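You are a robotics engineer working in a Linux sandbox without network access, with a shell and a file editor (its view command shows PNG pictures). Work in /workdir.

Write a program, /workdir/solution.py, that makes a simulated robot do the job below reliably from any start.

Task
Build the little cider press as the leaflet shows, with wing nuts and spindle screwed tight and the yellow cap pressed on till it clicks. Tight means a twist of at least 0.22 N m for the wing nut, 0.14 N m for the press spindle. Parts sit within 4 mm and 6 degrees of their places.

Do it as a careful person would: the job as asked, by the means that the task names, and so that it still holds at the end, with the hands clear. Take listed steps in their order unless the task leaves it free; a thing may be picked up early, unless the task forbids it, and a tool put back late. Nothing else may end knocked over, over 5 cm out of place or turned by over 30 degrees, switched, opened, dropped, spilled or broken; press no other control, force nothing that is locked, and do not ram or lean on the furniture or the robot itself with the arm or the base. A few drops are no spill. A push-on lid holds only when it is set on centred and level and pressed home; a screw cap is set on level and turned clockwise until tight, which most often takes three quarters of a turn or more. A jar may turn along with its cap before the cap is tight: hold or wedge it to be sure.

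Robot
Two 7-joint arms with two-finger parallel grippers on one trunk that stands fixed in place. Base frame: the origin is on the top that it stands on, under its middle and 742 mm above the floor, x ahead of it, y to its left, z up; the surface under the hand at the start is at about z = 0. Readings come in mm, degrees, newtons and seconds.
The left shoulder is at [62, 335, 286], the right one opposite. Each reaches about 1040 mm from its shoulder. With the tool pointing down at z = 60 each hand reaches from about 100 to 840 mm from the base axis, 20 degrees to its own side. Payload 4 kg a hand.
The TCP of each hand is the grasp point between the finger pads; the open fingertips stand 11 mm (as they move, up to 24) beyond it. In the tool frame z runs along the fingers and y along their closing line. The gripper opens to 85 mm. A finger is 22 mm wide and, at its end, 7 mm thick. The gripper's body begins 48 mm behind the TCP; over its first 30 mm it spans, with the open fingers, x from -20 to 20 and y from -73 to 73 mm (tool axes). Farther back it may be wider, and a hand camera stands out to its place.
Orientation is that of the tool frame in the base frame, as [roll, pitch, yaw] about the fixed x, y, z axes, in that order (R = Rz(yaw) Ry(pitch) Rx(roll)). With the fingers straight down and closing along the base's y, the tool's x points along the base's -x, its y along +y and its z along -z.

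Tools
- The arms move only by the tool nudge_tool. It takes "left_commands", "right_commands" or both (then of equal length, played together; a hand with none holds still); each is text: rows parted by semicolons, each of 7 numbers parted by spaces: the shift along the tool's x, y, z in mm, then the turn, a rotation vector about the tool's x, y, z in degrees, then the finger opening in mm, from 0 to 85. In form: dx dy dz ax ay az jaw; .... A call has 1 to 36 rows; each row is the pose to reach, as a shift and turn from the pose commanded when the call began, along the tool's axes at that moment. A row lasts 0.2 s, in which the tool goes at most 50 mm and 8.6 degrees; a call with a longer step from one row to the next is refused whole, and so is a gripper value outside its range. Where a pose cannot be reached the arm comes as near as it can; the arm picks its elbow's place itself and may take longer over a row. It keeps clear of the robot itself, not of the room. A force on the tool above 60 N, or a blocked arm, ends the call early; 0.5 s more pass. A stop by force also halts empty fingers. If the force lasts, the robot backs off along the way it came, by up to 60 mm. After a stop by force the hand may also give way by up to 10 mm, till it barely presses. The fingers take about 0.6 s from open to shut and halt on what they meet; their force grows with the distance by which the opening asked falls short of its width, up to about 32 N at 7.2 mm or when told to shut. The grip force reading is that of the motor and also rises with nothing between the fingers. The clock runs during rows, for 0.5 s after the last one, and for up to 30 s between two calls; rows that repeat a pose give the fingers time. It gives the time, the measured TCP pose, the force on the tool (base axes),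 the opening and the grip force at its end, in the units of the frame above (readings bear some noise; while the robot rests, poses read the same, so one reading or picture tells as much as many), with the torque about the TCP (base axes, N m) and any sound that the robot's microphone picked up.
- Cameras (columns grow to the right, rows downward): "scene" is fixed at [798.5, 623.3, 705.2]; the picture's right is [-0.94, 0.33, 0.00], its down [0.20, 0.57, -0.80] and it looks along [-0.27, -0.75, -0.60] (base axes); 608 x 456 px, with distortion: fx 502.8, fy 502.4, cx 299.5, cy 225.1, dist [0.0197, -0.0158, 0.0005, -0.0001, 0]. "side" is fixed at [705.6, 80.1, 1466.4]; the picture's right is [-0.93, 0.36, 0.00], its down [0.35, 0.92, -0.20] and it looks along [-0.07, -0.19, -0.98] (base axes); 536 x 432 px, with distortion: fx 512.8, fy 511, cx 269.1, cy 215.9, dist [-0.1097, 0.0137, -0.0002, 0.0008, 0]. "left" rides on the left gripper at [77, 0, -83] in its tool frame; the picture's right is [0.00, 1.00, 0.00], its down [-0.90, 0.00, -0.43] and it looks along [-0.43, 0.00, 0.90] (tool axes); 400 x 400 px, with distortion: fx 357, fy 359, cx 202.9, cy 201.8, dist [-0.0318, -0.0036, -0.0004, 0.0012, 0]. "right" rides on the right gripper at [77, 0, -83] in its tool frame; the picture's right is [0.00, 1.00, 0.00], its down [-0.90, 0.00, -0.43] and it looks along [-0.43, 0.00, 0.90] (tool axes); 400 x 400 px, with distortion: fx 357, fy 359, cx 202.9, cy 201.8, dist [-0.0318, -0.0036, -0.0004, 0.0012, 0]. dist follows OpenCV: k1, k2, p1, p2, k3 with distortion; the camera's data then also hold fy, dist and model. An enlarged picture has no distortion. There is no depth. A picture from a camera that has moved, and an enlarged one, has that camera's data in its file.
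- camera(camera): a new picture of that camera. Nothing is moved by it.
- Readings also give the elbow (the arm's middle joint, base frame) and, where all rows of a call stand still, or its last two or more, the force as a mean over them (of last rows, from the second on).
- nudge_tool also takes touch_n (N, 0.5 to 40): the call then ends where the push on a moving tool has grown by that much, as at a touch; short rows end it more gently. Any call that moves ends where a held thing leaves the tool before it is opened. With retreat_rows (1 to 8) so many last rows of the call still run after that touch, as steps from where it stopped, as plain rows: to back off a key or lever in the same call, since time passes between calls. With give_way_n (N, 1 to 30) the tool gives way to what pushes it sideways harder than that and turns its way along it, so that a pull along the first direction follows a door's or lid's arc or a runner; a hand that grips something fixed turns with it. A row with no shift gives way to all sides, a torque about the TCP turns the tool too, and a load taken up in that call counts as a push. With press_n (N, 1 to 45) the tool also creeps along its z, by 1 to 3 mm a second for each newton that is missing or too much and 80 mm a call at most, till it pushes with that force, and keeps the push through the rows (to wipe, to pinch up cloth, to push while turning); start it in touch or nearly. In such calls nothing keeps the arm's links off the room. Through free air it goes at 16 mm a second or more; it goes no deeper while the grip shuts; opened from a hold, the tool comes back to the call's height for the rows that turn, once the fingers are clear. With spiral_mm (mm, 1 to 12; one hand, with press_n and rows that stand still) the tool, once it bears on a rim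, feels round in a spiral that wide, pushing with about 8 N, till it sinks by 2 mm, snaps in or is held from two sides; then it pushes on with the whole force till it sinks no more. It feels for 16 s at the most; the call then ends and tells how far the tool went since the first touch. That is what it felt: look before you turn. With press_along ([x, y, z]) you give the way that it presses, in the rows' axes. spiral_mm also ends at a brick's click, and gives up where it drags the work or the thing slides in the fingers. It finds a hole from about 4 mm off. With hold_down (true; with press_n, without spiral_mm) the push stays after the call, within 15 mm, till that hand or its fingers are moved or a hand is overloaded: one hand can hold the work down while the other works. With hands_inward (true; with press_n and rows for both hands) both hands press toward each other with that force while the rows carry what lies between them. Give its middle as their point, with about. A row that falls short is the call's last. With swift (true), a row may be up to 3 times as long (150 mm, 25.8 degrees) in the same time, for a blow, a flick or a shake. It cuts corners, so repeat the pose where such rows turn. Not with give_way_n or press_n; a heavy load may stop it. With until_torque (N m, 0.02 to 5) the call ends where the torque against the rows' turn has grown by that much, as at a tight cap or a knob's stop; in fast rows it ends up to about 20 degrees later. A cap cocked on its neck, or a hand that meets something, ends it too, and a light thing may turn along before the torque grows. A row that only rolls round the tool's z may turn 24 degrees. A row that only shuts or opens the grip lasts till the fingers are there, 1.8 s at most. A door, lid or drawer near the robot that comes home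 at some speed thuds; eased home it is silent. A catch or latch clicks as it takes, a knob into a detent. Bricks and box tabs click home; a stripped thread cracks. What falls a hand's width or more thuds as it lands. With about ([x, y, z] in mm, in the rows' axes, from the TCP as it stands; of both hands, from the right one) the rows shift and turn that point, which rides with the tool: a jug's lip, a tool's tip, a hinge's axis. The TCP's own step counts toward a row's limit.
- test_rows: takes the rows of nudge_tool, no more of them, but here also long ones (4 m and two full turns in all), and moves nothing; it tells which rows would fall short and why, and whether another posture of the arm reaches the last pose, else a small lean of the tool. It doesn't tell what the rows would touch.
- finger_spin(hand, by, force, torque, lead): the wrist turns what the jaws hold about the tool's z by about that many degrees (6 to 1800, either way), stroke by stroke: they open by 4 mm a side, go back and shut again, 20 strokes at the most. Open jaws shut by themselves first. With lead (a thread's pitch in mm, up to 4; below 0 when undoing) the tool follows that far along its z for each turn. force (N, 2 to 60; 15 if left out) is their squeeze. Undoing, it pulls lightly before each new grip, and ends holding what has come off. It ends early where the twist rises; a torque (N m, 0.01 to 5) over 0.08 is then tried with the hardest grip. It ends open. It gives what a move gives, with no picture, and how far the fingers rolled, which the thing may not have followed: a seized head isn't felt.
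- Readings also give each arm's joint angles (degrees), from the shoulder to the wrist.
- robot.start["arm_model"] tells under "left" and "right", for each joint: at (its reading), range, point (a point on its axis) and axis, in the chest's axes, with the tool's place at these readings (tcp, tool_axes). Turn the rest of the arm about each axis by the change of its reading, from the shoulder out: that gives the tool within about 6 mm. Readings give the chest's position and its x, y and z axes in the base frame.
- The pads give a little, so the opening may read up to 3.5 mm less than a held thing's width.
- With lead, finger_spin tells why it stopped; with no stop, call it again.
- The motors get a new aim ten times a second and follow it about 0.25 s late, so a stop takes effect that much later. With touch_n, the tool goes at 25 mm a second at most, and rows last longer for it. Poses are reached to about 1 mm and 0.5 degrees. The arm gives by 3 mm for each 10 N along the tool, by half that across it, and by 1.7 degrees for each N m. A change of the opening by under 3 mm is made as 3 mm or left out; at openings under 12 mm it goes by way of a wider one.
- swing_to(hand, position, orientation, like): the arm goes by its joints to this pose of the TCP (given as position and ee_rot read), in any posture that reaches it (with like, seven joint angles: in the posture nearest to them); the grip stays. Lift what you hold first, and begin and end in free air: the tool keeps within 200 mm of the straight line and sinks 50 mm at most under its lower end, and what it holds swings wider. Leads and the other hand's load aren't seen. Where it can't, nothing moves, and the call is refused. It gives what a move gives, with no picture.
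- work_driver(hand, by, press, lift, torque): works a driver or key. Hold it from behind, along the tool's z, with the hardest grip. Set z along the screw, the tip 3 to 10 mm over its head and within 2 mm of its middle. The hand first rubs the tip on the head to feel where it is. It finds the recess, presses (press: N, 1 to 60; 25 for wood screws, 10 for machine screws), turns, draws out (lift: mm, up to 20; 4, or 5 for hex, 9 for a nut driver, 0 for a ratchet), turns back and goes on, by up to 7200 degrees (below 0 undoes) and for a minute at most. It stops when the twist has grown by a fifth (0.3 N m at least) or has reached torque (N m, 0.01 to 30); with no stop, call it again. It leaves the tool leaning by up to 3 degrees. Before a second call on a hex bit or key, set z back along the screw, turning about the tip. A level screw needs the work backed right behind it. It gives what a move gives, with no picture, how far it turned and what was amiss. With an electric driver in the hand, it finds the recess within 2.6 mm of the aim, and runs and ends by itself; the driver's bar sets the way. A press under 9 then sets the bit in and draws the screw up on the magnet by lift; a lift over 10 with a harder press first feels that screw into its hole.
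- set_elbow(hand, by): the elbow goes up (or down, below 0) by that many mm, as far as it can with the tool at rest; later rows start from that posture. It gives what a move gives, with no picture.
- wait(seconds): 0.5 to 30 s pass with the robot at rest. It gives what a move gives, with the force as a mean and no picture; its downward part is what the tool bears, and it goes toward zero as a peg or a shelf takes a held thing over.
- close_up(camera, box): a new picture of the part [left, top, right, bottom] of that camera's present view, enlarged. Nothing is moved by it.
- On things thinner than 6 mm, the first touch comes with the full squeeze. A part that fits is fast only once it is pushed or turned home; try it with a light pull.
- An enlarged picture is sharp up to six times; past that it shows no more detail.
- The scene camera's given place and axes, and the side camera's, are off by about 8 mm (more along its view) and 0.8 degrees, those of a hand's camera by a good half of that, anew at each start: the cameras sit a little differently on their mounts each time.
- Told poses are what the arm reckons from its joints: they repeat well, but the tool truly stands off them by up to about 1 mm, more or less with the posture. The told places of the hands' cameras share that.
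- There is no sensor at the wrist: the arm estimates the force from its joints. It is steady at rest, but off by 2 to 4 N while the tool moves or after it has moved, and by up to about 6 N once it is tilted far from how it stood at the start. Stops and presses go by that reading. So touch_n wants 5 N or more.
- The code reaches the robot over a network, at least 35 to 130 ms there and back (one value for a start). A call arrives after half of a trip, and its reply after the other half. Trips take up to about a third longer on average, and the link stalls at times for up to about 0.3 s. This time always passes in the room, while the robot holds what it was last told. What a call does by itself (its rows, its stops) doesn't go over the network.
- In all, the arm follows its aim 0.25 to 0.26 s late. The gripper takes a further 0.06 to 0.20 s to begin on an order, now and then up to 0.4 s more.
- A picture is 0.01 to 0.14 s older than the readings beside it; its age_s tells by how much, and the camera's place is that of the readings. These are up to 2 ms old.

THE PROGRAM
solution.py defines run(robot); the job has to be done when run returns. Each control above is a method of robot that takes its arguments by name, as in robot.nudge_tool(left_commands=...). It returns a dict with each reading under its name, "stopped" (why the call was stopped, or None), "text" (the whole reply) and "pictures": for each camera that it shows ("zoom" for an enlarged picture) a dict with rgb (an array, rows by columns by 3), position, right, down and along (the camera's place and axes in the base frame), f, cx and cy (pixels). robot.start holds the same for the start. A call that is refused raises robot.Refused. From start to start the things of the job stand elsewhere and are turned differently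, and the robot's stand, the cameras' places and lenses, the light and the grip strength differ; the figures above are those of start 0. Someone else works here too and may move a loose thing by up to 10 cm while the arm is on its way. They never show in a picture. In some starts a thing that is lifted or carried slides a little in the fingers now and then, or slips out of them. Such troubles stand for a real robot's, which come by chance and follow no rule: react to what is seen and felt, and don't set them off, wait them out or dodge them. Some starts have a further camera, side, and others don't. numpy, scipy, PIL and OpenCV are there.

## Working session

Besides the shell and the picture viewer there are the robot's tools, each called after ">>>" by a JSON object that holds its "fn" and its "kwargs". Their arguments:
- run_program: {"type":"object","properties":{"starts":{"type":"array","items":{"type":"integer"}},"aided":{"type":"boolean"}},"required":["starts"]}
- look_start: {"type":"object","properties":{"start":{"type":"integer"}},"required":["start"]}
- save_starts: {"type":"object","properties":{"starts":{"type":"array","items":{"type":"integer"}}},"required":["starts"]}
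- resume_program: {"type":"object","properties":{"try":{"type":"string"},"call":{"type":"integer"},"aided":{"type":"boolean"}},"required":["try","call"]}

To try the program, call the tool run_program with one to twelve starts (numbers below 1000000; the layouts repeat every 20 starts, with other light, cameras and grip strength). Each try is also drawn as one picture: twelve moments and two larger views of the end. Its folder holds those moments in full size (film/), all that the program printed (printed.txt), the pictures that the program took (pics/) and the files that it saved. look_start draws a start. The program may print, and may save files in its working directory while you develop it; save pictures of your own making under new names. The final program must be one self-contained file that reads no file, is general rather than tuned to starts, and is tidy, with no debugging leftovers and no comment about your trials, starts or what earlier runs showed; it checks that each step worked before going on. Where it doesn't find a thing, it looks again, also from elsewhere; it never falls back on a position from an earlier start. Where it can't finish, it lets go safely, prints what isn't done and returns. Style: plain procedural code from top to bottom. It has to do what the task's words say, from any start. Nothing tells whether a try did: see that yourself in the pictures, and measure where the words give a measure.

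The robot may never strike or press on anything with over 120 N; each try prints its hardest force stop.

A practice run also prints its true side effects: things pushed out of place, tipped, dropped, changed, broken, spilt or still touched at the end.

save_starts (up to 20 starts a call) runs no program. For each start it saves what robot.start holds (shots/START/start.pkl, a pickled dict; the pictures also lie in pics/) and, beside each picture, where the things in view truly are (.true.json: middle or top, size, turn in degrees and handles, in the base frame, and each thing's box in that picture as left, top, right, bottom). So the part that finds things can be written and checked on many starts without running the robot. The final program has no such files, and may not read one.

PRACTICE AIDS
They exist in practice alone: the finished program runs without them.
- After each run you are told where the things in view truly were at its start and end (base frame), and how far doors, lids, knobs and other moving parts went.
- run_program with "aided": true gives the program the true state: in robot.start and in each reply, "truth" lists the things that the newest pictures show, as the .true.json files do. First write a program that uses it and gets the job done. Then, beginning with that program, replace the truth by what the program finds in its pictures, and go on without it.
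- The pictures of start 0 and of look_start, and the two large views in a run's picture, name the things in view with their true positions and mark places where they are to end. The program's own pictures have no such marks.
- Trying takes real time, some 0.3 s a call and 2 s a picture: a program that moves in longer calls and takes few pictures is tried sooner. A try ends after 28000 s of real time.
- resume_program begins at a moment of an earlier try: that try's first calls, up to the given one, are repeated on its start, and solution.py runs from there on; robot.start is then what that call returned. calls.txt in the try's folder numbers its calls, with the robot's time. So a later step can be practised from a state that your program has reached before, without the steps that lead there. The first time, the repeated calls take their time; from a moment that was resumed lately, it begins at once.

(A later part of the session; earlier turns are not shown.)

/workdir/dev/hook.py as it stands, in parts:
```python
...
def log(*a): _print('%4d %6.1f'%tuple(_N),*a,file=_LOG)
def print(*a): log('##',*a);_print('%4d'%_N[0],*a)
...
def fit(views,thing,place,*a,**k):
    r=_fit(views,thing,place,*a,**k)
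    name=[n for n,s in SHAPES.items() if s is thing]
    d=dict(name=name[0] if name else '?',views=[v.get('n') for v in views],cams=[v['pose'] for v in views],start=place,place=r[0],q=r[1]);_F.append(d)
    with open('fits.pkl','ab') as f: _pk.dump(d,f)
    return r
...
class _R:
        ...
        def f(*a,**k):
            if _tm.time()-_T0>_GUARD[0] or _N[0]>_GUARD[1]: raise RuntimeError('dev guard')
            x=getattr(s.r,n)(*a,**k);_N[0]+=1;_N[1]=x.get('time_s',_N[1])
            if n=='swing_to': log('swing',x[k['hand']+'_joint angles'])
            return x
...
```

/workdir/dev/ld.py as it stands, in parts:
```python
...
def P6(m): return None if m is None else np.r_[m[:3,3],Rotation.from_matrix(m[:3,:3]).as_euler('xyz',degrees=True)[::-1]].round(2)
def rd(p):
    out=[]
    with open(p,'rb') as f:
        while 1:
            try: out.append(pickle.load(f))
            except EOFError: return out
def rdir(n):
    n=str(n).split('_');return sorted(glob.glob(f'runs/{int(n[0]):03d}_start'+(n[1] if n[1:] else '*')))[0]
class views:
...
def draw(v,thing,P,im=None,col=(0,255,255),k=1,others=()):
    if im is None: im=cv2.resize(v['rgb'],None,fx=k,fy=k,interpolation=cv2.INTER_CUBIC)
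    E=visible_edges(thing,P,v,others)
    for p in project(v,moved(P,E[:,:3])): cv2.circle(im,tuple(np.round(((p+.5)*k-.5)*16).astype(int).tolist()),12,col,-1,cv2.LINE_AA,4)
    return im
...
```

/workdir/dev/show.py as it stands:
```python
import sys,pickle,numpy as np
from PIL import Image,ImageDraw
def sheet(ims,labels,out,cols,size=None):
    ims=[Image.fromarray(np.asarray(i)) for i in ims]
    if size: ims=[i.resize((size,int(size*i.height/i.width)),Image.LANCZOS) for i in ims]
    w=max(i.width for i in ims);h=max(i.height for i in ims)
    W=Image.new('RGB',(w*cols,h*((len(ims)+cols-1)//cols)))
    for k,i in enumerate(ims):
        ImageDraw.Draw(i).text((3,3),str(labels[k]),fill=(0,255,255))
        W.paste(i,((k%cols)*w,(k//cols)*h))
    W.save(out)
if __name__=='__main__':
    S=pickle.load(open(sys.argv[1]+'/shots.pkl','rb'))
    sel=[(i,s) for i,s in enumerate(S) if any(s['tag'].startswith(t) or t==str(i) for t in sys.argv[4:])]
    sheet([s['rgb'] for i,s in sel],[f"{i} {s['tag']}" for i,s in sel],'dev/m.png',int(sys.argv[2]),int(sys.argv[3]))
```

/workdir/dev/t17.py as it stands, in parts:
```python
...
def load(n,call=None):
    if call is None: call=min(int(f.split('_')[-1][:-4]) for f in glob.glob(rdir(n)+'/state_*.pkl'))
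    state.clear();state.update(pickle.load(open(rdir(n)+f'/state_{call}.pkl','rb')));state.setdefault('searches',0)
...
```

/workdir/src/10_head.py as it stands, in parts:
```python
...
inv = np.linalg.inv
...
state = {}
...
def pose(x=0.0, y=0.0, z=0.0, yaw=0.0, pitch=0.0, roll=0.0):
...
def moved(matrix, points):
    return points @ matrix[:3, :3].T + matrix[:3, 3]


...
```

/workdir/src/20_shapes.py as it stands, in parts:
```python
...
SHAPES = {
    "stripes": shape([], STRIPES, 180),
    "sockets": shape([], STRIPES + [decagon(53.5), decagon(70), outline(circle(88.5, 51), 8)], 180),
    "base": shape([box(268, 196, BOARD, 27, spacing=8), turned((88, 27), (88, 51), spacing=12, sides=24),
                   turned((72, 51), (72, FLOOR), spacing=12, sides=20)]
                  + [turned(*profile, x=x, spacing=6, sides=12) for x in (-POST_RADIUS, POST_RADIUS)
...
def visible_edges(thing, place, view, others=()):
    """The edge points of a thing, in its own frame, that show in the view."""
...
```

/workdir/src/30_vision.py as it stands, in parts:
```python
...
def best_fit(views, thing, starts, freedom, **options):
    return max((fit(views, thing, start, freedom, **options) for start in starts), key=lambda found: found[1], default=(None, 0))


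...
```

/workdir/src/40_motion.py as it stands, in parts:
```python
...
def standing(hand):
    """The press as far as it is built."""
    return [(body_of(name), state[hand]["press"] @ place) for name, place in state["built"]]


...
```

```bash
cd /workdir; for s in 20 21 25; do echo "== $s"; awk '/===== handle/{p=1} p' runs/027_start$s/log.txt | grep -E "feel<insert|let_go|locate" | cut -c1-170; done; for s in 22 23 26 27 28 29; do echo "== $s"; awk '/===== cap/{p=1} p' runs/027_start$s/log.txt | grep -E "feel<insert|let_go|locate" | cut -c1-170; done
```

```text
== 20
 800 1413.5 let_go handle in press frame [ -0.1  -0.3 205.7  25.6  -0.1   0. ]
 804 1417.5 locate right handle [-0.1  0.1 -1.8  0.  -0.1  0.3] v[121] q0.72 0.72 0.72 
 821 1447.4   send feel<insert left 5 [ 455.2 -146.9  255.1   29.9   -0.1  179.9] e [ 0.5 -0.2 -9.5 -0.   0.   0.1] F [-0.1  1.  -2.7] T [ 0.15 -0.04 -0.06] w 21.6 stoppe
 826 1452.2   send feel<insert left 5 [ 454.9 -147.7  255.8   29.9   -0.1  179.9] e [ -0.2   0.3 -10.2  -0.    0.    0. ] F [-0.9 -0.4 -1.2] T [ 0.2  -0.01 -0.25] w 21.6 
 831 1457.0   send feel<insert left 5 [ 455.2 -146.4  254.8   29.9   -0.1  179.9] e [ 0.7  0.1 -9.2 -0.   0.   0. ] F [-0.6  1.7 -2.8] T [-0.16 -0.11 -0.11] w 21.6 stoppe
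 836 1461.8   send feel<insert left 5 [ 455.7 -147.6  255.9   29.8   -0.1  179.7] e [  0.5  -0.2 -10.3  -0.2   0.    0.1] F [-0.4 -2.1 -2.5] T [ 0.44  0.07 -0.09] w 21.6 
 841 1466.7   send feel<insert left 5 [ 455.9 -146.2  254.8   30.3    0.1 -180. ] e [ 0.1 -0.5 -9.2  0.1 -0.1 -0.2] F [ 0.8  1.6 -3.1] T [-0.09  0.21 -0.09] w 21.6 stoppe
 846 1471.4   send feel<insert left 5 [ 454.2 -147.4  255.6   30.3    0.1 -180. ] e [  0.5  -0.4 -10.    0.   -0.1  -0.1] F [ 0.4  1.7 -2.8] T [-0.27  0.25 -0.06] w 21.6 
 851 1476.4   send feel<insert left 5 [ 455.1 -145.7  248.2   30.3    0.1 -180. ] e [ 0.9  0.2 -2.6  0.  -0.1 -0. ] F [ 0.2  1.  -2.5] T [-0.17 -0.07 -0.09] w 21.6 stoppe
 851 1476.4 let_go cap in press frame [ -0.2   0.2 221.8  90.2  -0.3   0.4]
 859 1492.0 locate right cap [-0.1  0.2  1.8  0.   0.1 -0. ] v[131] q1.10 1.10 1.10 
 873 1510.0 locate right cap [-0.1  0.4 -0.5  0.   0.1 -0. ] v[132] q1.04 1.05 1.07 
== 21
 792 1368.0 let_go handle in press frame [ -0.5  -0.3 206.8 164.9  -0.3  -0.1]
 796 1371.9 locate right handle [-0.   0.  -0.3  0.1  0.3  0.1] v[127] q0.77 0.76 0.77 
 812 1399.8   send feel<insert left 5 [ 455.4 -145.   254.6  -60.2   -0.2 -179.7] e [-0.1 -0.  -9.2  0.2  0.2  0.1] F [ 2.4 -0.6 -1.3] T [-0.05  0.42  0.09] w 21.6 stoppe
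 817 1404.5   send feel<insert left 5 [ 455.2 -144.9  254.5  -60.2    0.1 -179.9] e [-0.4  0.1 -9.1  0.  -0.   0. ] F [2.7 0.6 0.1] T [-0.27  0.44  0.17] w 21.6 stopped i
 822 1409.1   send feel<insert left 5 [ 455.6 -145.   248.4  -60.2    0.  -179.9] e [-0.1  0.5 -2.6  0.   0.1  0. ] F [2.1 0.8 4.2] T [-0.31  0.31  0.27] w 21.6   [38.2, 
 822 1409.1 let_go cap in press frame [ -0.1  -0.1 222.3  -0.1  -0.    0.2]
 830 1424.4 locate right cap [-0.3 -0.   2.7  0.1  0.  -0. ] v[133] q1.12 1.12 1.10 
 842 1438.7 locate right cap [-0.5 -0.1  0.7  0.1  0.  -0. ] v[134] q1.08 1.09 1.08 
== 25
 765 1319.6   send feel<insert left 8 [433.   68.8 245.7  52.1   0.2 179.9] e [  0.2   0.3 -14.3  -0.1  -0.1   0.1] F [ 1.   1.8 -2.2] T [-0.34  0.18  0.03] w 24.0 stoppe
 770 1324.6   send feel<insert left 8 [433.   67.9 247.   52.1   0.2 180. ] e [ -0.4   0.8 -15.1   0.   -0.1   0. ] F [ 0.   2.3 -3.2] T [-0.31 -0.11  0.09] w 24.0 stoppe
 776 1330.4   send feel<insert left 8 [ 432.2   68.8  246.9   52.4    1.3 -179.5] e [ -0.9   0.2 -15.1   0.2  -0.1  -0. ] F [-0.5  0.5 -2.4] T [-0.24 -0.04  0.15] w 24.0 
 781 1335.5   send feel<insert left 8 [ 433.9   69.   245.5   52.4    1.3 -179.6] e [  0.3  -0.3 -13.8   0.   -0.    0. ] F [ 0.5  1.9 -3.1] T [-0.23  0.03  0.14] w 24.0 
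 786 1340.8 let_go handle in press frame [ -0.5   0.7 206.7   7.3   0.2  -0.2]
 790 1344.3 locate left handle [ 0.   0.2 -0.3 -0.  -0.5  0.3] v[122] q0.73 0.73 0.74 
 806 1369.2   send feel<insert left 5 [433.   69.4 254.9  15.3  -0.3 179.9] e [ 0.6 -0.3 -9.5 -0.   0.1 -0. ] F [0.1 2.4 0. ] T [-0.44  0.06  0.11] w 22.1 stopped in row 
 811 1374.0   send feel<insert left 6 [432.6  69.6 255.   15.3  -0.4 179.9] e [ 0.3 -0.6 -9.6 -0.   0.1 -0. ] F [-0.5  1.8 -2.4] T [-0.27  0.05  0.05] w 22.1 stopped in r
 816 1378.7   send feel<insert left 5 [432.8  69.7 248.7  15.3  -0.4 179.9] e [ 0.4  0.2 -3.2 -0.   0.1 -0. ] F [1.  1.3 1.5] T [-0.3   0.11  0.17] w 22.1 stopped in row 
 816 1378.7 let_go cap in press frame [  0.1   0.5 221.9  60.1  -0.1   0.3]
 821 1384.9 locate left cap [-0.1  0.1  2.2  0.  -0.   0. ] v[128] q1.08 1.07 1.07 
 833 1399.0 locate left cap [-0.3  0.4  0.4  0.1 -0.  -0. ] v[129] q1.00 1.00 1.00 
== 22
 882 1553.7   send feel<insert left 5 [ 404.8  -96.3  248.1   30.1    0.1 -179.9] e [ 0.  -0.1 -2.3  0.1 -0.1  0. ] F [-0.3  0.9  0. ] T [-0.11  0.    0.22] w 21.6 stoppe
 882 1553.7 let_go cap in press frame [  1.4  -0.4 222.   90.    0.2   0. ]
 889 1568.3 locate right cap [ 0.1 -0.   1.8  0.   0.   0. ] v[150] q1.08 1.07 1.07 
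 902 1584.6 locate right cap [-0.1  0.4  0.2  0.   0.   0. ] v[151] q1.08 1.08 1.08 
== 23
 791 1343.7   send feel<insert left 5 [ 430.8   70.4  247.8  -45.1   -0.1 -179.9] e [ 0.1 -0.4 -2.4  0.   0.   0. ] F [ 0.9 -0.5  1.7] T [ 0.14  0.34 -0.01] w 22.0 stoppe
 791 1343.7 let_go cap in press frame [ -0.5  -0.3 222.1  -0.    0.1   0.3]
 796 1348.9 locate left cap [-0.3  0.1  1.7  0.2  0.   0. ] v[122] q1.02 1.02 1.00 
 807 1362.0 locate left cap [-0.6 -0.1  1.   0.2  0.1  0. ] v[123] q1.00 0.99 1.00 
== 26
 858 1481.5   send feel<insert left 5 [431.8  70.5 248.3 -15.   -0.2 180. ] e [ 0.5 -0.1 -2.8 -0.   0.1  0. ] F [ 0.6 -0.1  1.9] T [ 0.19 -0.07 -0.13] w 22.1 stopped in r
 858 1481.5 let_go cap in press frame [  0.4   0.8 222.5  29.9  -0.    0.1]
 863 1487.2 locate left cap [-0.1  0.1  1.3  0.1  0.  -0. ] v[128] q1.10 1.10 1.10 
 877 1504.9 locate left cap [-0.4  0.2  0.2  0.1  0.  -0. ] v[129] q1.09 1.09 1.09 
== 27
 792 1322.6   send feel<insert left 5 [ 455.1 -146.6  248.9 -119.9    0.2 -179.8] e [ 0.1  0.4 -3.1  0.1 -0.1 -0.1] F [-0.7 -0.8  2.1] T [ 0.15 -0.13  0.09] w 21.6 stoppe
 792 1322.6 let_go cap in press frame [  0.7   0.3 222.3 -59.8   0.2   0.1]
 799 1337.3 locate right cap [-0.1  0.   1.4  0.   0.1 -0. ] v[125] q1.10 1.10 1.09 
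 812 1352.7 locate right cap [-0.1 -0.4  0.1  0.   0.   0. ] v[126] q1.08 1.08 1.08 
== 28
 789 1322.1   send feel<insert left 5 [ 431.2   70.6  248.6  -15.1    0.2 -179.8] e [-0.1 -0.5 -3.   0.1 -0.1  0.1] F [-1.2 -0.3  1.9] T [ 0.1   0.02 -0.13] w 22.1 stoppe
 789 1322.1 let_go cap in press frame [ -0.1  -0.1 222.2  29.8   0.2  -0.1]
 794 1327.4 locate left cap [ 0.1  0.1  1.9  0.1  0.  -0. ] v[122] q1.11 1.11 1.10 
 807 1342.8 locate left cap [-0.6  0.3  0.8  0.1  0.  -0. ] v[123] q1.08 1.08 1.08 
== 29
 893 1545.1   send feel<insert left 5 [ 455.5 -144.4  248.   -60.2    0.2 -179.9] e [ 0.4  0.3 -2.3  0.1 -0.1  0.1] F [-0.6  0.8  0.7] T [ 0.   -0.19 -0.09] w 21.7 stoppe
 893 1545.1 let_go cap in press frame [  0.8  -0.2 222.   -0.1   0.2   0. ]
 900 1559.2 locate right cap [-0.4 -0.1  1.7  0.1  0.   0. ] v[144] q1.09 1.09 1.08 
 913 1576.0 locate right cap [-0.2 -0.   0.9  0.1  0.  -0. ] v[145] q1.14 1.13 1.13 
```

```bash
cd /workdir; cat dev/ld.py; cat dev/sv.py; timeout 120 python3 dev/sv.py 27_20 4 320 raw 120 124 130 131; cat src/30_vision.py | sed -n 1,140p
```

```text
import pickle,sys,glob,numpy as np,time,re
exec('\n'.join(open(f).read() for f in sorted(glob.glob('src/*.py'))))
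from show import sheet
np.set_printoptions(suppress=True,precision=2,linewidth=200)
def P6(m): return None if m is None else np.r_[m[:3,3],Rotation.from_matrix(m[:3,:3]).as_euler('xyz',degrees=True)[::-1]].round(2)
def rd(p):
    out=[]
    with open(p,'rb') as f:
        while 1:
            try: out.append(pickle.load(f))
            except EOFError: return out
def rdir(n):
    n=str(n).split('_');return sorted(glob.glob(f'runs/{int(n[0]):03d}_start'+(n[1] if n[1:] else '*')))[0]
class views:
    "lazy: views('22_0')[i] or [a:b]"
    def __init__(s,n):
        import os
        s.p=rdir(n)+'/views.pkl';ix='dev/ix_%s.pkl'%os.path.basename(rdir(n));s.c={}
        if os.path.exists(ix): s.o=pickle.load(open(ix,'rb'))
        else:
            s.o=[]
            with open(s.p,'rb') as f:
                while 1:
                    t=f.tell()
                    try: pickle.load(f);s.o.append(t)
                    except (EOFError,pickle.UnpicklingError): break
            pickle.dump(s.o,open(ix,'wb'))
    def __len__(s): return len(s.o)
    def __getitem__(s,i):
        if isinstance(i,slice): return [s[k] for k in range(*i.indices(len(s)))]
        if i not in s.c:
            if len(s.c)>40: s.c.clear()
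            with open(s.p,'rb') as f: f.seek(s.o[i]);v=pickle.load(f)
            v['image']=60*np.log(cv2.GaussianBlur(v['rgb'].astype(np.float32),(0,0),.8)+40);v['fingers']=[(finger_shape(v['width']),v['tool'])];v['slant']=1.1
            s.c[i]=v
        return s.c[i]
def draw(v,thing,P,im=None,col=(0,255,255),k=1,others=()):
    if im is None: im=cv2.resize(v['rgb'],None,fx=k,fy=k,interpolation=cv2.INTER_CUBIC)
    E=visible_edges(thing,P,v,others)
    for p in project(v,moved(P,E[:,:3])): cv2.circle(im,tuple(np.round(((p+.5)*k-.5)*16).astype(int).tolist()),12,col,-1,cv2.LINE_AA,4)
    return im
def setup(n):
    "state as after find_press, from an old run"
    st=pickle.load(open(rdir(n)+'/state.pkl','rb'))
    state.clear();state.update(built=[("base",np.eye(4))],shunned=[("table",np.eye(4))]+[("leaflet's space",pose(x)) for x in(-250,250)],found={k:[] for k in PARTS},stands=[],trail=None,sounds='',searches=0)
    for h in HANDS:
        a=st[h];p=a['press']
        if p[:2,1]@p[:2,3]<0: a['press']=p@pose(yaw=180)
        a['load']=None;state[h]=a
    return st
# board arrangement in the press frame
TRUE={'hoop':[(290,-25)],'plate':[(-230,-45)],'block':[(-365,-60)],'beam':[(0,160)],'handle':[(-260,60)],'spindle':[(-200,150)],'nut':[(-275,150),(-350,150)],'cap':[(-390,60)],'stave':[(201+46*k,y) for k in range(5) for y in(104,172)]}
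# sv.py RUN cols size n n n-m ... : views with the last fits drawn
from ld import *
V=views(sys.argv[1]);F=rd(rdir(sys.argv[1])+'/fits.pkl') if 'raw' not in sys.argv else []
ids=[]
for a in sys.argv[4:]:
    if a=='raw': F=[];continue
    a=a.split('-');ids+=range(int(a[0]),min(len(V),int(a[-1])+1))
ims=[];lab=[]
for i in ids:
    v=V[i];im=v['rgb'].copy();l=str(i);best={}
    for f in F:
        if i in f['views'] and (f['name'] not in best or len(f['views'])>len(best[f['name']]['views']) or f['q']>best[f['name']]['q']): best[f['name']]=f
    for f,c in zip(best.values(),[(0,255,255),(0,255,0),(255,0,255),(255,255,0)]*5):
        if f['name'] in SHAPES: draw(dict(v,pose=f['cams'][f['views'].index(i)]),SHAPES[f['name']],f['place'],im,c);l+=' %s %.2f'%(f['name'],f['q'])
    ims.append(im);lab.append(l)
sheet(ims,lab,'dev/m.png',int(sys.argv[2]),int(sys.argv[3]))
# ---------------------------------------------------------------- pictures

def project(view, points):
    local = (points - view["pose"][:3, 3]) @ view["pose"][:3, :3]
    return view["f"] * local[..., :2] / np.maximum(local[..., 2:], 1) + view["centre"]


def in_picture(view, pixels):
    return np.all((pixels > 3) & (pixels < np.array(view["image"].shape[1::-1]) - 4), axis=-1)


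def sample(image, pixels):
    pixels = pixels.astype(np.float32)
    return cv2.remap(image, pixels[..., 0], pixels[..., 1], cv2.INTER_LINEAR, borderMode=cv2.BORDER_REPLICATE)


def make_view(picture):
    camera = np.eye(4)
    camera[:3, :3] = Rotation.from_matrix(np.array([picture["right"], picture["down"], picture["along"]]).T).as_matrix()
    camera[:3, 3] = picture["position"]
    image = 60 * np.log(cv2.GaussianBlur(picture["rgb"].astype(np.float32), (0, 0), 0.8) + 40)
    return {"pose": camera, "f": picture["f"], "centre": np.array([picture["cx"], picture["cy"]]),
            "rgb": picture["rgb"], "image": image, "fingers": [], "slant": 1.1}


def edge_field(image, blur):
    """Two channels per pixel, the cosine and sine of twice the edge's normal angle; 0 where there is no edge."""
    gx, gy = (cv2.Sobel(image, -1, dx, 1 - dx, scale=0.125) for dx in (1, 0))
    energy = np.sum(gx * gx + gy * gy, axis=2)
    field = np.dstack([np.sum(gx * gx - gy * gy, axis=2), np.sum(2 * gx * gy, axis=2)])
    nearby = cv2.GaussianBlur(energy, (0, 0), 2.5)
    return cv2.GaussianBlur(field / (0.5 * energy + 0.5 * nearby + 3.0)[..., None], (0, 0), blur)


def picture_edges(view, place, edges):
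    """Pixels and unit normals of edge points; place may be a stack of poses."""
    turn = np.swapaxes(place[..., :3, :3], -1, -2)
    points = edges[:, :3] @ turn + place[..., None, :3, 3]
    pixels = project(view, points)
    along = project(view, points + 0.1 * edges[:, 3:6] @ turn) - pixels
    return pixels, along[..., ::-1] * [-1, 1] / (norm(along, axis=-1, keepdims=True) + 1e-9)


def agreement(view, places, edges, blur=0.8):
    """How well edges lie on the picture's edges at each of the places: near 1 if they do, near 0 if not."""
    if len(edges) == 0:
        return np.zeros((len(places), 1))
    if ("field", blur) not in view:
        view["field", blur] = edge_field(view["image"], blur)
    pixels, normals = picture_edges(view, places, edges)
    field, nx, ny = sample(view["field", blur], pixels), normals[..., 0], normals[..., 1]
    return (field[..., 0] * (nx * nx - ny * ny) + field[..., 1] * 2 * nx * ny) * in_picture(view, pixels)


def match_quality(views, thing, place, others=()):
    """How well the views show a thing at a place, weighted to the direction in which they show it worst."""
    merit, weight = 0.0, 1e-6
    for view in views:
        edges = visible_edges(thing, place, view, others)
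        values, normals = agreement(view, place[None], edges)[0], picture_edges(view, place, edges)[1]
        if len(edges):
            shares = (normals @ circle(1, 0, sides=12)[:6, :2].T) ** 2
            merit += 0.4 * values.sum() + 0.6 * len(edges) * np.min(values @ shares / (shares.sum(axis=0) + 1))
        weight += max(len(edges), 0.4 * len(visible_edges(thing, place, view)) if others else 0)
    return merit / max(weight, 25)


def mottling(views, thing, place, others):
    """How much the colour varies inside a thing's outline."""
    points = moved(place, thing["middle"] + np.vstack([(thing["points"] - thing["middle"]) * share for share in (0.2, 0.6)]))
    spreads = []
    for view in views:
        pixels = project(view, points)
        pixels = pixels[in_picture(view, pixels) & ~hidden(points, view["pose"][:3, 3], view["fingers"] + others)]
        if len(pixels) > 10:
            colours = sample(view["image"], pixels[None])[0]
            spreads.append(norm(colours - np.median(colours, axis=0), axis=1).mean())
    return np.median(spreads or [0])


def edge_matches(view, thing, place, reach, others=()):
    """For each visible edge point, the nearest strong picture edge within reach mm."""
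    edges = visible_edges(thing, place, view, others)
    if len(edges) == 0:
        return np.zeros((0, 3)), np.zeros((0, 2)), np.zeros((0, 2)), np.zeros(0)
    pixels, normals = picture_edges(view, place, edges)
    scale = view["f"] / norm(moved(place, edges[:, :3]) - view["pose"][:3, 3], axis=1)
    span = max(2.0, reach * scale.mean())
    steps = np.arange(-np.ceil(span) - 1, np.ceil(span) + 1.01, 0.5)
    grid = pixels[:, None] + normals[:, None] * steps[:, None]
    profile = np.mean([sample(view["image"], grid + k * (normals[:, ::-1] * [1, -1])[:, None]) for k in range(-2, 3)], axis=0)
    slope = norm(profile[:, 2:] - profile[:, :-2], axis=2)
    before, here, after, steps = slope[:, :-2], slope[:, 1:-1], slope[:, 2:], steps[2:-2]
    merit = np.sqrt(here) * (here >= np.maximum(before, after)) * np.exp(-(steps / span) ** 2)
    best = np.arange(len(edges)), merit.argmax(axis=1)
    offset = steps[best[1]] + 0.25 * (after[best] - before[best]) / (2 * here[best] - before[best] - after[best] + 1e-6)
    good = (merit[best] > 0) & (here[best] > 1.0)
    weight = np.minimum(here[best] / 4, 1) / scale
    return edges[good, :3], (pixels + normals * offset[:, None])[good], normals[good], weight[good]


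def misfit(view, place, matches):
    """About the distances in mm between edge points and the picture edges matched to them."""
    points, pixels, normals, weight = matches
    return np.sum((project(view, moved(place, points)) - pixels) * normals, axis=1) * weight


def fit(views, thing, place, freedom, reaches=(2.5, 1.5, 1.0, 0.7), others=(), pivot=None):
    """Refines a pose. freedom is how far it may be off along and about the axes of the pivot, a pose that by default
    is level and at the thing's middle. A solid thing may also look a little larger or smaller than its shape."""
    pivot = pose(*moved(place, thing["middle"])) if pivot is None else pivot
    rest, change = inv(pivot) @ place, np.zeros(7)

    def placed(values, swell=0.012 * bool(thing["solids"])):
        size = np.diag([1 + swell * values[6]] * 3 + [1])
        size[:3, 3] = -swell * values[6] * thing["middle"]
        return pivot @ twist(values[:6] * freedom) @ rest @ size

    for reach in reaches:
        matches = [edge_matches(view, thing, placed(change), reach, others) for view in views]
        for _ in range(4):
            errors = np.array([np.concatenate([misfit(view, trial, found) for view, found in zip(views, matches)])
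                               for trial in map(placed, change + np.r_[np.zeros((1, 7)), 0.001 * np.eye(7)])])
            slopes = (errors[1:] - errors[0]) / 0.001
            weights = 1 / (1 + (errors[0] / (0.25 * reach)) ** 2) / 0.6 ** 2
            change -= np.linalg.solve(slopes * weights @ slopes.T + np.eye(7), slopes * weights @ errors[0] + change)
    return placed(change, 0), match_quality(views, thing, placed(change), others)


def best_fit(views, thing, starts, freedom, **options):
    return max((fit(views, thing, start, freedom, **options) for start in starts), key=lambda found: found[1], default=(None, 0))


def hidden_cells(grid, eye, things):
    coarse = grid[1::3, 1::3]
    behind = hidden(coarse.reshape(-1, 3), eye, things).reshape(coarse.shape[:2])
    return cv2.resize(behind.astype(np.uint8), grid.shape[1::-1], interpolation=cv2.INTER_NEAREST_EXACT) > 0


def level_field(views, grid, others):
```

View /workdir/dev/m.png

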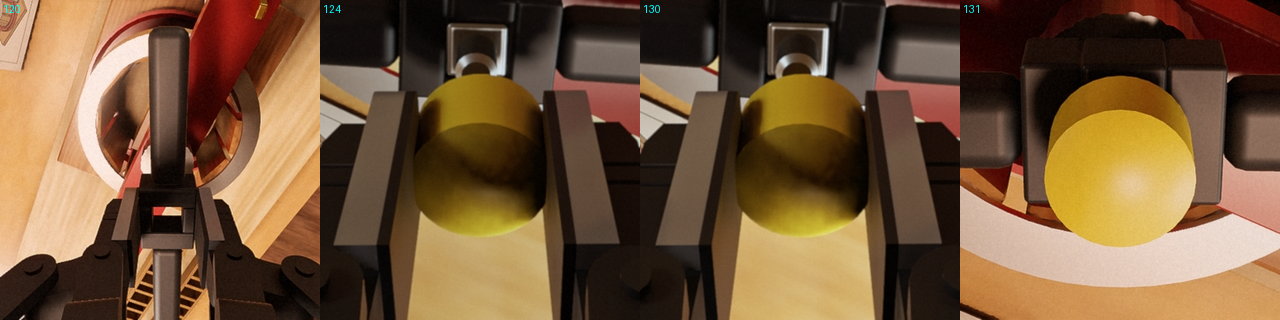

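```bash
cd /workdir
cat > dev/t40.py <<'E'
from ld import *
ims=[];lab=[]
for s in (20,21,22,23,25,26,27,28,29):
    n='27_%d'%s;V=views(n);st=pickle.load(open(rdir(n)+'/state.pkl','rb'));state.clear();state.update(st)
    state['built']=[b for b in st['built'] if b[0]!='cap']
    F=rd(rdir(n)+'/fits.pkl');L=open(rdir(n)+'/log.txt').read()
    ids=[int(x) for x in re.findall(r'measure_hold \w+ cap .* v\[(\d+)\]',L)]
    lg=re.findall(r'let_go cap in press frame \[(.*)\]',L)
    sp=[p for k,p in st['built'] if k=='spindle'][0]
    print(s,'spindle in press',P6(sp),'let go',lg)
    for i in ids:
        v=V[i];h=v['hand'];cap=[f for f in F if f['views']==[i] and f['name']=='cap'][0]['place']
        at=state[h]['press']@sp
        others=[t for t in standing(h) if t[0] is not SHAPES['spindle']]+[(SHAPES['cap'],cap)]
        seen,q=fit([v],SHAPES['spindle'],at,(1,1,0,0,0,0.5),(2,1.2,0.8),others)
        print('   ',i,h,'q %.2f'%q,'seen in press',P6(inv(state[h]['press'])@seen)[[0,1,3]],'cap in press',P6(inv(state[h]['press'])@cap)[:3],len(visible_edges(SHAPES['spindle'],seen,v,others)))
    ims.append(draw(v,SHAPES['spindle'],seen,others=others));lab.append(str(s))
sheet(ims,lab,'dev/m.png',5,300)
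E
timeout 300 python3 dev/t40.py
```

```text
20 spindle in press [  1.46   0.19 134.5  115.1    0.     0.  ] let go [' -0.2   0.2 221.8  90.2  -0.3   0.4']
    124 left q 0.14 seen in press [  1.8    0.29 115.14] cap in press [  1.45   0.27 245.82] 58
    125 left q 0.22 seen in press [  1.27   0.38 115.09] cap in press [  1.73   0.06 242.91] 49
    126 left q 0.30 seen in press [  1.35   0.14 115.12] cap in press [  1.56   0.04 243.51] 50
    127 left q 0.25 seen in press [  1.17   0.35 115.12] cap in press [  0.74  -0.17 243.19] 49
    128 left q 0.22 seen in press [  1.42   0.12 115.12] cap in press [  1.8    0.76 242.68] 40
    129 left q 0.17 seen in press [  1.43   0.22 115.14] cap in press [  0.47   0.93 243.66] 40
    130 left q 0.24 seen in press [  1.55   0.37 115.13] cap in press [  2.22  -0.66 243.09] 58
21 spindle in press [  0.04  -0.27 134.5  164.85   0.     0.  ] let go [' -0.1  -0.1 222.3  -0.1  -0.    0.2']
    130 left q 0.73 seen in press [ -0.5   -0.05 164.83] cap in press [ -0.11   0.29 244.79] 56
    131 left q 0.68 seen in press [ -0.49   0.1  164.83] cap in press [ -0.26  -0.   243.22] 51
    132 left q 0.67 seen in press [ -0.41  -0.07 164.83] cap in press [ -0.17  -0.08 243.36] 51
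22 spindle in press [  1.49  -0.29 134.5   92.11   0.     0.  ] let go ['  1.4  -0.4 222.   90.    0.2   0. ']
    149 left q 0.63 seen in press [ 1.05 -0.04 92.14] cap in press [  2.1   -0.92 245.31] 69
23 spindle in press [  -0.09   -0.45  134.5  -179.84    0.      0.  ] let go [' -0.5  -0.3 222.1  -0.    0.1   0.3']
    121 left q 0.65 seen in press [  -0.68   -0.43 -179.81] cap in press [ -0.71  -0.59 244.88] 56
25 spindle in press [  0.85   0.83 134.5    7.07   0.     0.  ] let go ['  0.1   0.5 221.9  60.1  -0.1   0.3']
    125 left q 0.58 seen in press [-0.05  0.61  7.06] cap in press [  0.84   0.63 244.76] 65
    126 left q 0.60 seen in press [-0.19  0.8   7.06] cap in press [  0.86   1.34 242.86] 60
    127 left q 0.55 seen in press [-0.25  0.58  7.06] cap in press [  1.23   0.14 243.15] 65
26 spindle in press [  0.7    0.39 134.5    4.66   0.     0.  ] let go ['  0.4   0.8 222.5  29.9  -0.    0.1']
    127 left q 0.65 seen in press [-0.1   0.58  4.69] cap in press [  1.03   0.13 245.18] 63
27 spindle in press [   0.79    0.78  134.5  -178.85    0.      0.  ] let go ['  0.7   0.3 222.3 -59.8   0.2   0.1']
    124 left q 0.74 seen in press [   0.29    0.32 -178.83] cap in press [  0.21   0.64 245.07] 62
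28 spindle in press [  0.28   0.34 134.5    4.95   0.     0.  ] let go [' -0.1  -0.1 222.2  29.8   0.2  -0.1']
    121 left q 0.70 seen in press [-0.06  0.38  4.99] cap in press [  0.3    0.27 244.9 ] 61
29 spindle in press [  0.27  -0.14 134.5   92.69   0.     0.  ] let go ['  0.8  -0.2 222.   -0.1   0.2   0. ']
    143 left q 0.72 seen in press [ 0.76 -0.34 92.68] cap in press [ -0.01   0.37 244.85] 64
```

View /workdir/dev/m.png

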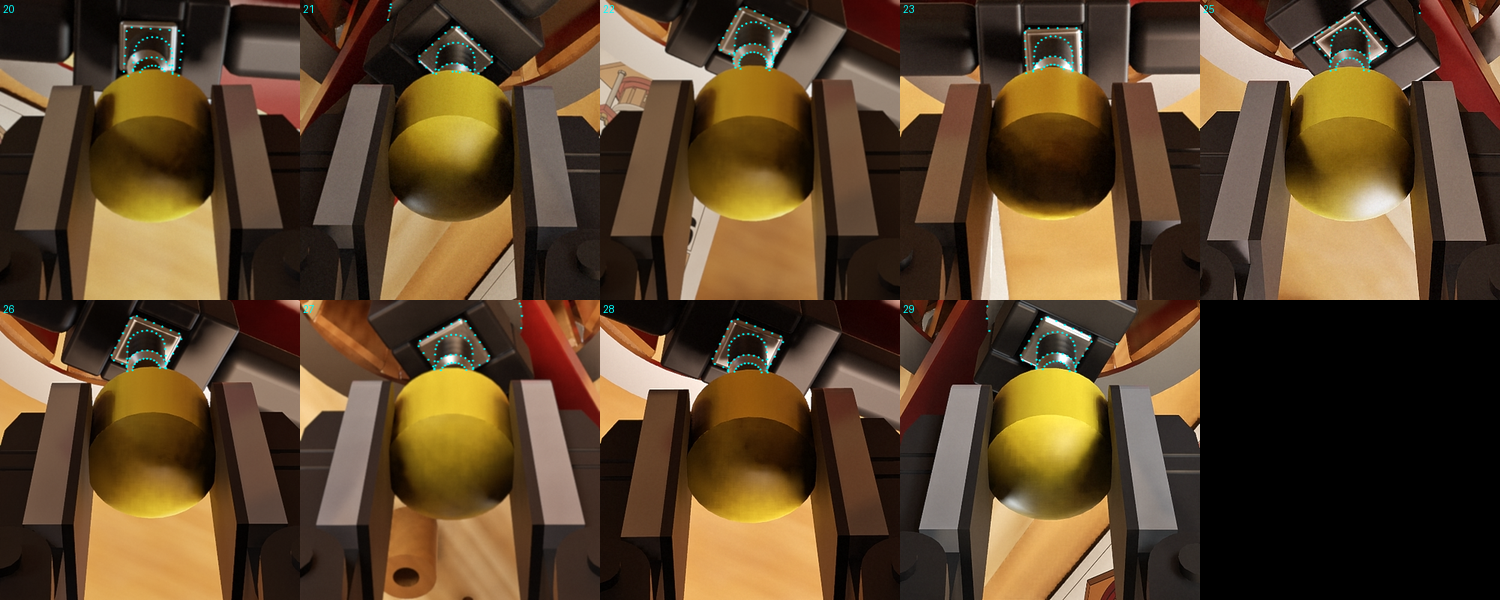

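```bash
cd /workdir; cat > dev/t41.py <<'E'
from ld import *
for s in (20,21,22,23,25,26,27,28,29):
    n='27_%d'%s;V=views(n);st=pickle.load(open(rdir(n)+'/state.pkl','rb'));state.clear();state.update(st)
    state['built']=[b for b in st['built'] if b[0]!='cap']
    F=rd(rdir(n)+'/fits.pkl');L=open(rdir(n)+'/log.txt').read()
    loc=re.findall(r'locate (\w+) spindle .* v\[(\d+)\]',L)
    tops=[]
    for h,i in loc:
        f=max([f for f in F if f['views']==[int(i)] and f['name']=='spindle'],key=lambda f:f['q'])
        tops.append(moved(inv(state[h]['press'])@f['place'],np.array([0,0,80.]))[:2])
    ids=[int(x) for x in re.findall(r'measure_hold \w+ cap .* v\[(\d+)\]',L)]
    lg=lambda k:np.array(re.findall(r'let_go %s in press frame \[(.*)\]'%k,L)[-1].split()[:2],float)
    sp=[p for k,p in st['built'] if k=='spindle'][0]
    i=ids[0];v=V[i];h=v['hand'];cap=[f for f in F if f['views']==[i] and f['name']=='cap'][0]['place']
    at=state[h]['press']@sp
    others=[t for t in standing(h) if t[0] is not SHAPES['spindle']]+[(SHAPES['cap'],cap)]
    seen,q=best_fit([v],SHAPES['spindle'],[pose(x,y)@at for x in(-1.5,0,1.5) for y in (-1.5,0,1.5)],(1,1,0,0,0,0.1),reaches=(1.2,0.8),others=others)
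    print(s,loc[-1][0],'foot',sp[:2,3],'top',tops[-1],'seen',(inv(state[h]['press'])@seen)[:2,3],'q%.2f'%q,'cap',lg('cap'),'handle',lg('handle'))
E
timeout 300 python3 dev/t41.py
```

```text
20 right foot [1.46 0.19] top [0.48 0.12] seen [-0.13  1.1 ] q0.63 cap [-0.2  0.2] handle [-0.1 -0.3]
21 right foot [ 0.04 -0.27] top [-0.33 -0.62] seen [-0.5  -0.05] q0.72 cap [-0.1 -0.1] handle [-0.5 -0.3]
22 right foot [ 1.49 -0.29] top [ 0.69 -0.31] seen [ 1.07 -0.09] q0.63 cap [ 1.4 -0.4] handle [ 0.4 -0.3]
23 left foot [-0.09 -0.45] top [-0.57 -0.5 ] seen [-0.64 -0.48] q0.67 cap [-0.5 -0.3] handle [-0.3 -0.5]
25 left foot [0.85 0.83] top [0.26 0.71] seen [-0.01  0.61] q0.57 cap [0.1 0.5] handle [-0.5  0.7]
26 left foot [0.7  0.39] top [0.01 0.34] seen [-0.15  0.66] q0.66 cap [0.4 0.8] handle [0.2 0.8]
27 right foot [0.79 0.78] top [0.11 0.83] seen [0.31 0.33] q0.74 cap [0.7 0.3] handle [0.5 0.8]
28 left foot [0.28 0.34] top [-0.28  0.3 ] seen [-0.06  0.38] q0.70 cap [-0.1 -0.1] handle [0.3 0.5]
29 right foot [ 0.27 -0.14] top [-0.17 -0.13] seen [ 0.74 -0.33] q0.72 cap [ 0.8 -0.2] handle [-0.3  0.1]
```

```bash
cd /workdir; for d in runs/024_* runs/027_*; do echo "== $d $(grep -E "locate .* (hoop|plate|block)|let_go (hoop|plate|block)" $d/log.txt | sed -E 's/ v\[.*//; s/^ *[0-9]+ +[0-9.]+ //; s/locate (left|right) //; s/let_go ([a-z]+) in press frame/LG/' | tr '\n' ' ' | tr -s ' ' | cut -c1-330)"; done; ls runs/027_start27 runs/027_start27/film; tail -3 runs/027_start27/calls.txt | cut -c1-200
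```

```text
== runs/024_start12 LG [ 0.5 -0.2 133.8 30. 0.1 -0.4] hoop [ 0. 0. -0.5 0.3 -0.1 -0. ] LG [ 0.2 -0.4 57.5 0.1 0.1 -0.3] plate [0.5 0.7 1.4 0.2 0.4 0. ] LG [ 0.9 0.1 72. 179.8 -0.2 0.1] block [-0.3 0.3 -0.8 0.1 0.1 -0.2] 
== runs/024_start14 LG [ -0. 0.1 132.7 30. -0. -0.4] hoop [ 0.6 0.6 -0.9 0.2 0. 0. ] LG [-0.3 0.2 58.1 -0.3 0.1 -0.7] plate [-0.3 1.3 1.6 0.2 0.1 0. ] LG [ -0.4 1.8 71.8 179.9 -0.3 -0.2] block [ 0.2 -0.6 0.3 -0.1 -0.1 -0. ] 
== runs/024_start16 LG [ 0.5 0.5 132.6 -149.8 0.1 0.4] hoop [-1.2 -0.4 -0.7 0.1 -0. -0. ] LG [ 0.5 -0.7 58.2 -0.1 0.3 -0.6] plate [ 1.1 0.7 1.7 0.2 0.1 -0. ] LG [ 0.7 0.8 72.3 0.3 0.4 0.1] block [-1. 0.1 1.1 -0.1 0.3 0.4] 
== runs/024_start17 LG [ 0.6 -0.2 132.8 -0. -0.4 -0.3] hoop [-0.6 0.1 0.2 0.1 -0.1 -0. ] LG [-0.5 -0.2 58. -0.1 0.1 -0.3] plate [-0.2 0.7 1.1 0.2 0.3 -0. ] LG [-0.2 1. 72.1 -0. 0.4 0. ] block [-0.4 -0.2 0.2 -0.1 0.1 0.1] 
== runs/024_start18 LG [ 0.7 0.1 126.9 29.7 -0.2 0.1] hoop [ 1.2 0.6 -0.5 0.2 0. -0. ] LG [ 0.1 0.3 58. 0. -0. -0.3] plate [0.2 1.6 1.7 0.1 0.2 0. ] LG [ 0.8 1.7 73. 179.9 0.3 0.2] block [ 0.1 -0.7 0.8 -0.1 -0.2 -0. ] 
== runs/024_start19 LG [ 0.2 -0.3 131.9 29.9 0.6 0.1] hoop [ 1.1 -0.5 -0.4 0.3 -0.3 -0. ] LG [ 0. 0.1 58.2 -0.1 0.3 -0.6] plate [ 0.4 1.2 2.4 0.3 -0.3 0. ] LG [ -0.4 0.9 71.8 179.9 0. 0. ] block [ 0.3 0.1 -0.6 0.1 0.1 -0.1] 
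== runs/024_start8 LG [ 0.3 0.4 132.9 -149.9 -0.1 0.6] hoop [-0.1 0.3 -0.7 0.1 -0.1 -0. ] LG [ 0. 0.1 57.8 0. 0.2 0. ] plate [-0.1 0.7 1.4 0.4 0.1 -0. ] LG [-0.4 0.5 71.9 -0.1 0.4 -0.1] block [-0.5 -0.1 -0.5 -0.1 0.1 -0.1] 
== runs/024_start9 LG [ -0.6 0.3 134. 30. -0.4 -0.1] hoop [-1.2 0.3 -0.9 0.3 0.1 0. ] LG [-0.5 0.3 58.3 -0.1 0.1 -0.4] plate [-0.9 1.6 1. 0.2 0.2 0. ] LG [ -0.7 1.7 72. 179.7 0. -0. ] block [-0. -0.3 0.2 -0.1 -0.5 -0.3] 
== runs/027_start20 LG [ 0.1 0.5 131.4 30.2 0.3 -0.3] hoop [ 0.1 1.6 -1.8 0.1 -0.2 0. ] LG [-0.6 0.5 58.3 0.1 0.2 -0.6] plate [ 0. 0.9 1.9 0.5 -0.6 -0. ] LG [ 0.4 0.2 73. 179.9 0.3 -0.2] block [-0.2 1.2 0.8 0.2 0.1 0.2] 
== runs/027_start21 LG [ 0.7 -0.4 132.9 29.7 0.4 -0.4] hoop [ 1. 0.8 0.1 -0.3 -0.1 0. ] LG [ 0.2 1.4 58.2 0.2 0. -0.1] plate [ 0.2 1.5 1.2 -0.1 0.2 -0. ] LG [ 0.6 1.3 71.9 -0.3 0.1 -0.3] block [ 0.2 -0.3 -0.3 0. 0.1 -0.2] 
== runs/027_start22 LG [ -0.6 -0.2 133.8 30.2 0.5 -0.5] hoop [-0.6 0.1 -0.9 -0.2 -0.1 0. ] LG [-0.3 0.4 58.5 59.9 0.3 -0. ] plate [ 1.1 0.3 1.1 0. -0.2 0. ] LG [ 0.6 0.9 73.2 180. 0.3 -0.2] block [ 0.4 0.1 -1.1 0.1 -0.1 0.1] 
== runs/027_start23 LG [ -0.2 -0.4 133.3 0.1 -0.2 -0.2] hoop [ 0. -0.7 -0.7 -0.1 0. 0. ] LG [ -0. 0.1 58.3 -119.7 -0.2 -0. ] plate [-0.9 -0.1 2. -0.1 -0. 0. ] LG [ 0.2 1.5 71.9 -179.8 -0.6 -0.1] block [ 0.7 0.1 0.7 0.2 -0.1 0.5] 
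== runs/027_start25 LG [ -0.5 -0.1 131.5 -0.2 -0.1 -0.2] hoop [-1.3 -0.1 -0.9 0.1 -0.1 -0. ] LG [ -0.2 0.6 57.8 -149.9 -0.4 0.3] plate [-1.2 -1.2 1.7 -0.5 -0.2 -0. ] LG [ 0.4 1.7 72.1 0.2 -0. -0.1] block [ 0.3 0.6 -0.3 0.2 0. 0.3] 
== runs/027_start26 LG [ -0.1 -0.2 132.6 -0.1 -0.4 -0.7] hoop [-0.9 -0. 0.1 0. -0.1 0. ] LG [-0. 0.2 57.9 0.1 0.2 0.1] plate [-0.1 0.8 1.1 0.3 0. 0. ] LG [-0.5 1.5 71.9 -0. 0.2 0. ] block [-0.8 0.5 0.4 0.1 0.1 0.1] 
== runs/027_start27 LG [ -0.2 -0.3 133.4 29.9 0.2 -0.3] hoop [-0.3 0.6 -0.1 0.2 -0. 0. ] LG [-0.3 1.5 58.1 -0.2 0. 0.1] plate [-0.2 1.8 1.8 0.2 0.4 0. ] LG [ -0. 2.3 72.5 179.9 0.5 0. ] block [ 0.4 -0.4 0.4 -0.1 -0.7 -0.2] 
== runs/027_start28 LG [ 0.6 -0.1 131.3 0.1 0.1 -0.6] hoop [-1.6 0.6 0.1 0.1 -0.4 0. ] LG [-0.1 0.4 58.1 0.1 0. -0.3] plate [ 0.2 1.8 1.4 0.2 0.2 -0. ] LG [-0.1 1.9 72. 0.3 0.7 0.1] block [-0.5 0.2 0.8 -0.2 0. 0.2] 
== runs/027_start29 LG [ -0.1 0.4 132.8 29.9 0.3 -0.4] hoop [ 0.6 1.2 -0.5 0. 0.1 -0. ] LG [-0.3 0.2 58.2 0.1 -0.1 -0.5] plate [-0.3 1.4 1.9 0. 0.2 -0. ] LG [ 0.2 1. 71.7 179.9 -0.1 -0. ] block [ 0. 0.3 -0.2 0.1 -0.1 0. ] 
runs/027_start27:
calls.txt
film
film.png
fits.pkl
log.txt
pics
printed.txt
solution.py
state.pkl
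state_129.pkl
state_335.pkl
state_359.pkl
state_385.pkl
state_412.pkl
state_437.pkl
state_546.pkl
state_655.pkl
state_658.pkl
state_757.pkl
state_776.pkl
views.pkl

runs/027_start27/film:
00_0s.png
01_35s.png
02_76s.png
03_120s.png
04_224s.png
05_313s.png
06_487s.png
07_670s.png
08_870s.png
09_1016s.png
10_1189s.png
11_1357s.png
811 1352.7 s wait
812 1352.7 s close_up
813 1356.7 s nudge_tool
```

```bash
cd /workdir; grep -E "plate" runs/027_start27/log.txt runs/027_start28/log.txt | grep -E "inspect|measure_hold|locate|feel|let_go" | cut -c1-220; awk '/===== plate/{p=1} /===== block/{p=0} p' runs/027_start27/log.txt | grep send | cut -c1-200
```

```text
runs/027_start27/log.txt: 363  581.7 inspect right plate [ 410.3   84.7   12.  -104.5   -0.    -0. ] d [ 0.3  0.1  0.  -0.  -0.   0. ] v[84] q0.78 0.78 0.22 
runs/027_start27/log.txt: 367  585.6 inspect right plate [ 410.2   84.8   12.  -104.5   -0.    -0.1] d [-0.1 -0.1  0.  -0.  -0.   0. ] v[85] q0.72 0.72 0.28 
runs/027_start27/log.txt: 373  595.9 measure_hold right plate w 15.7 d [-0.8  0.2  0.  -0.   0.9  0. ] free [-1.4  0.1  0.9 -0.1  1.1 -0. ] v[86] q0.80 0.80 0.80 0.80 0.50 0.80 
runs/027_start27/log.txt: 376  602.9 let_go plate in press frame [-0.3  1.5 58.1 -0.2  0.   0.1]
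runs/027_start27/log.txt: 385  620.1 locate right plate [-0.2  1.8  1.8  0.2  0.4  0. ] v[87, 88] q0.80 0.80 0.81 
runs/027_start28/log.txt: 353  562.6 inspect left plate [ 561.6  265.8   12.  -133.2   -0.    -0. ] d [ 0.2 -0.5  0.  -0.  -0.   0. ] v[82] q0.81 0.81 0.32 
runs/027_start28/log.txt: 357  566.6 inspect left plate [ 560.9  266.5   12.  -133.2   -0.    -0.1] d [-0.  -0.9  0.  -0.  -0.   0. ] v[83] q0.74 0.74 0.17 
runs/027_start28/log.txt: 363  576.5 measure_hold left plate w 16.0 d [-0.5  0.3  0.1  0.1  0.3 -0. ] free [-2.4  0.4  2.3  0.2  0.9 -0. ] v[84] q0.72 0.74 0.74 0.74 0.75 0.57 
runs/027_start28/log.txt: 365  583.1 let_go plate in press frame [-0.1  0.4 58.1  0.1  0.  -0.3]
runs/027_start28/log.txt: 374  600.2 locate left plate [ 0.2  1.8  1.4  0.2  0.2 -0. ] v[85, 86] q0.80 0.80 0.81 
 376  602.9   send feel<insert right 23 [ 455.9 -145.6  118.2   -0.3   -1.   180. ] e [ 1.5 -0.3 -3.   0.   0.1  0.1] F [ 1.2 -1.5  3.9] T [-0.02  0.27 -0.06] w 15.7   [10.2, 32.1, -21.6, 104.5, 16.6,
 377  604.5   send set_jaw<let_go right 2 [ 455.7 -145.7  118.1   -0.3   -1.   180. ] e [ 1.3 -0.2 -2.9  0.   0.1  0.1] F [ 1.4 -1.4 -1.5] T [0.14 0.22 0.11] w 25.6   [10.2, 32.1, -21.6, 104.6, 16.6, 
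```

```bash
cd /workdir; timeout 120 python3 dev/sv.py 27_27 3 500 84 85 86 87 88
```

```text
(no output)
```

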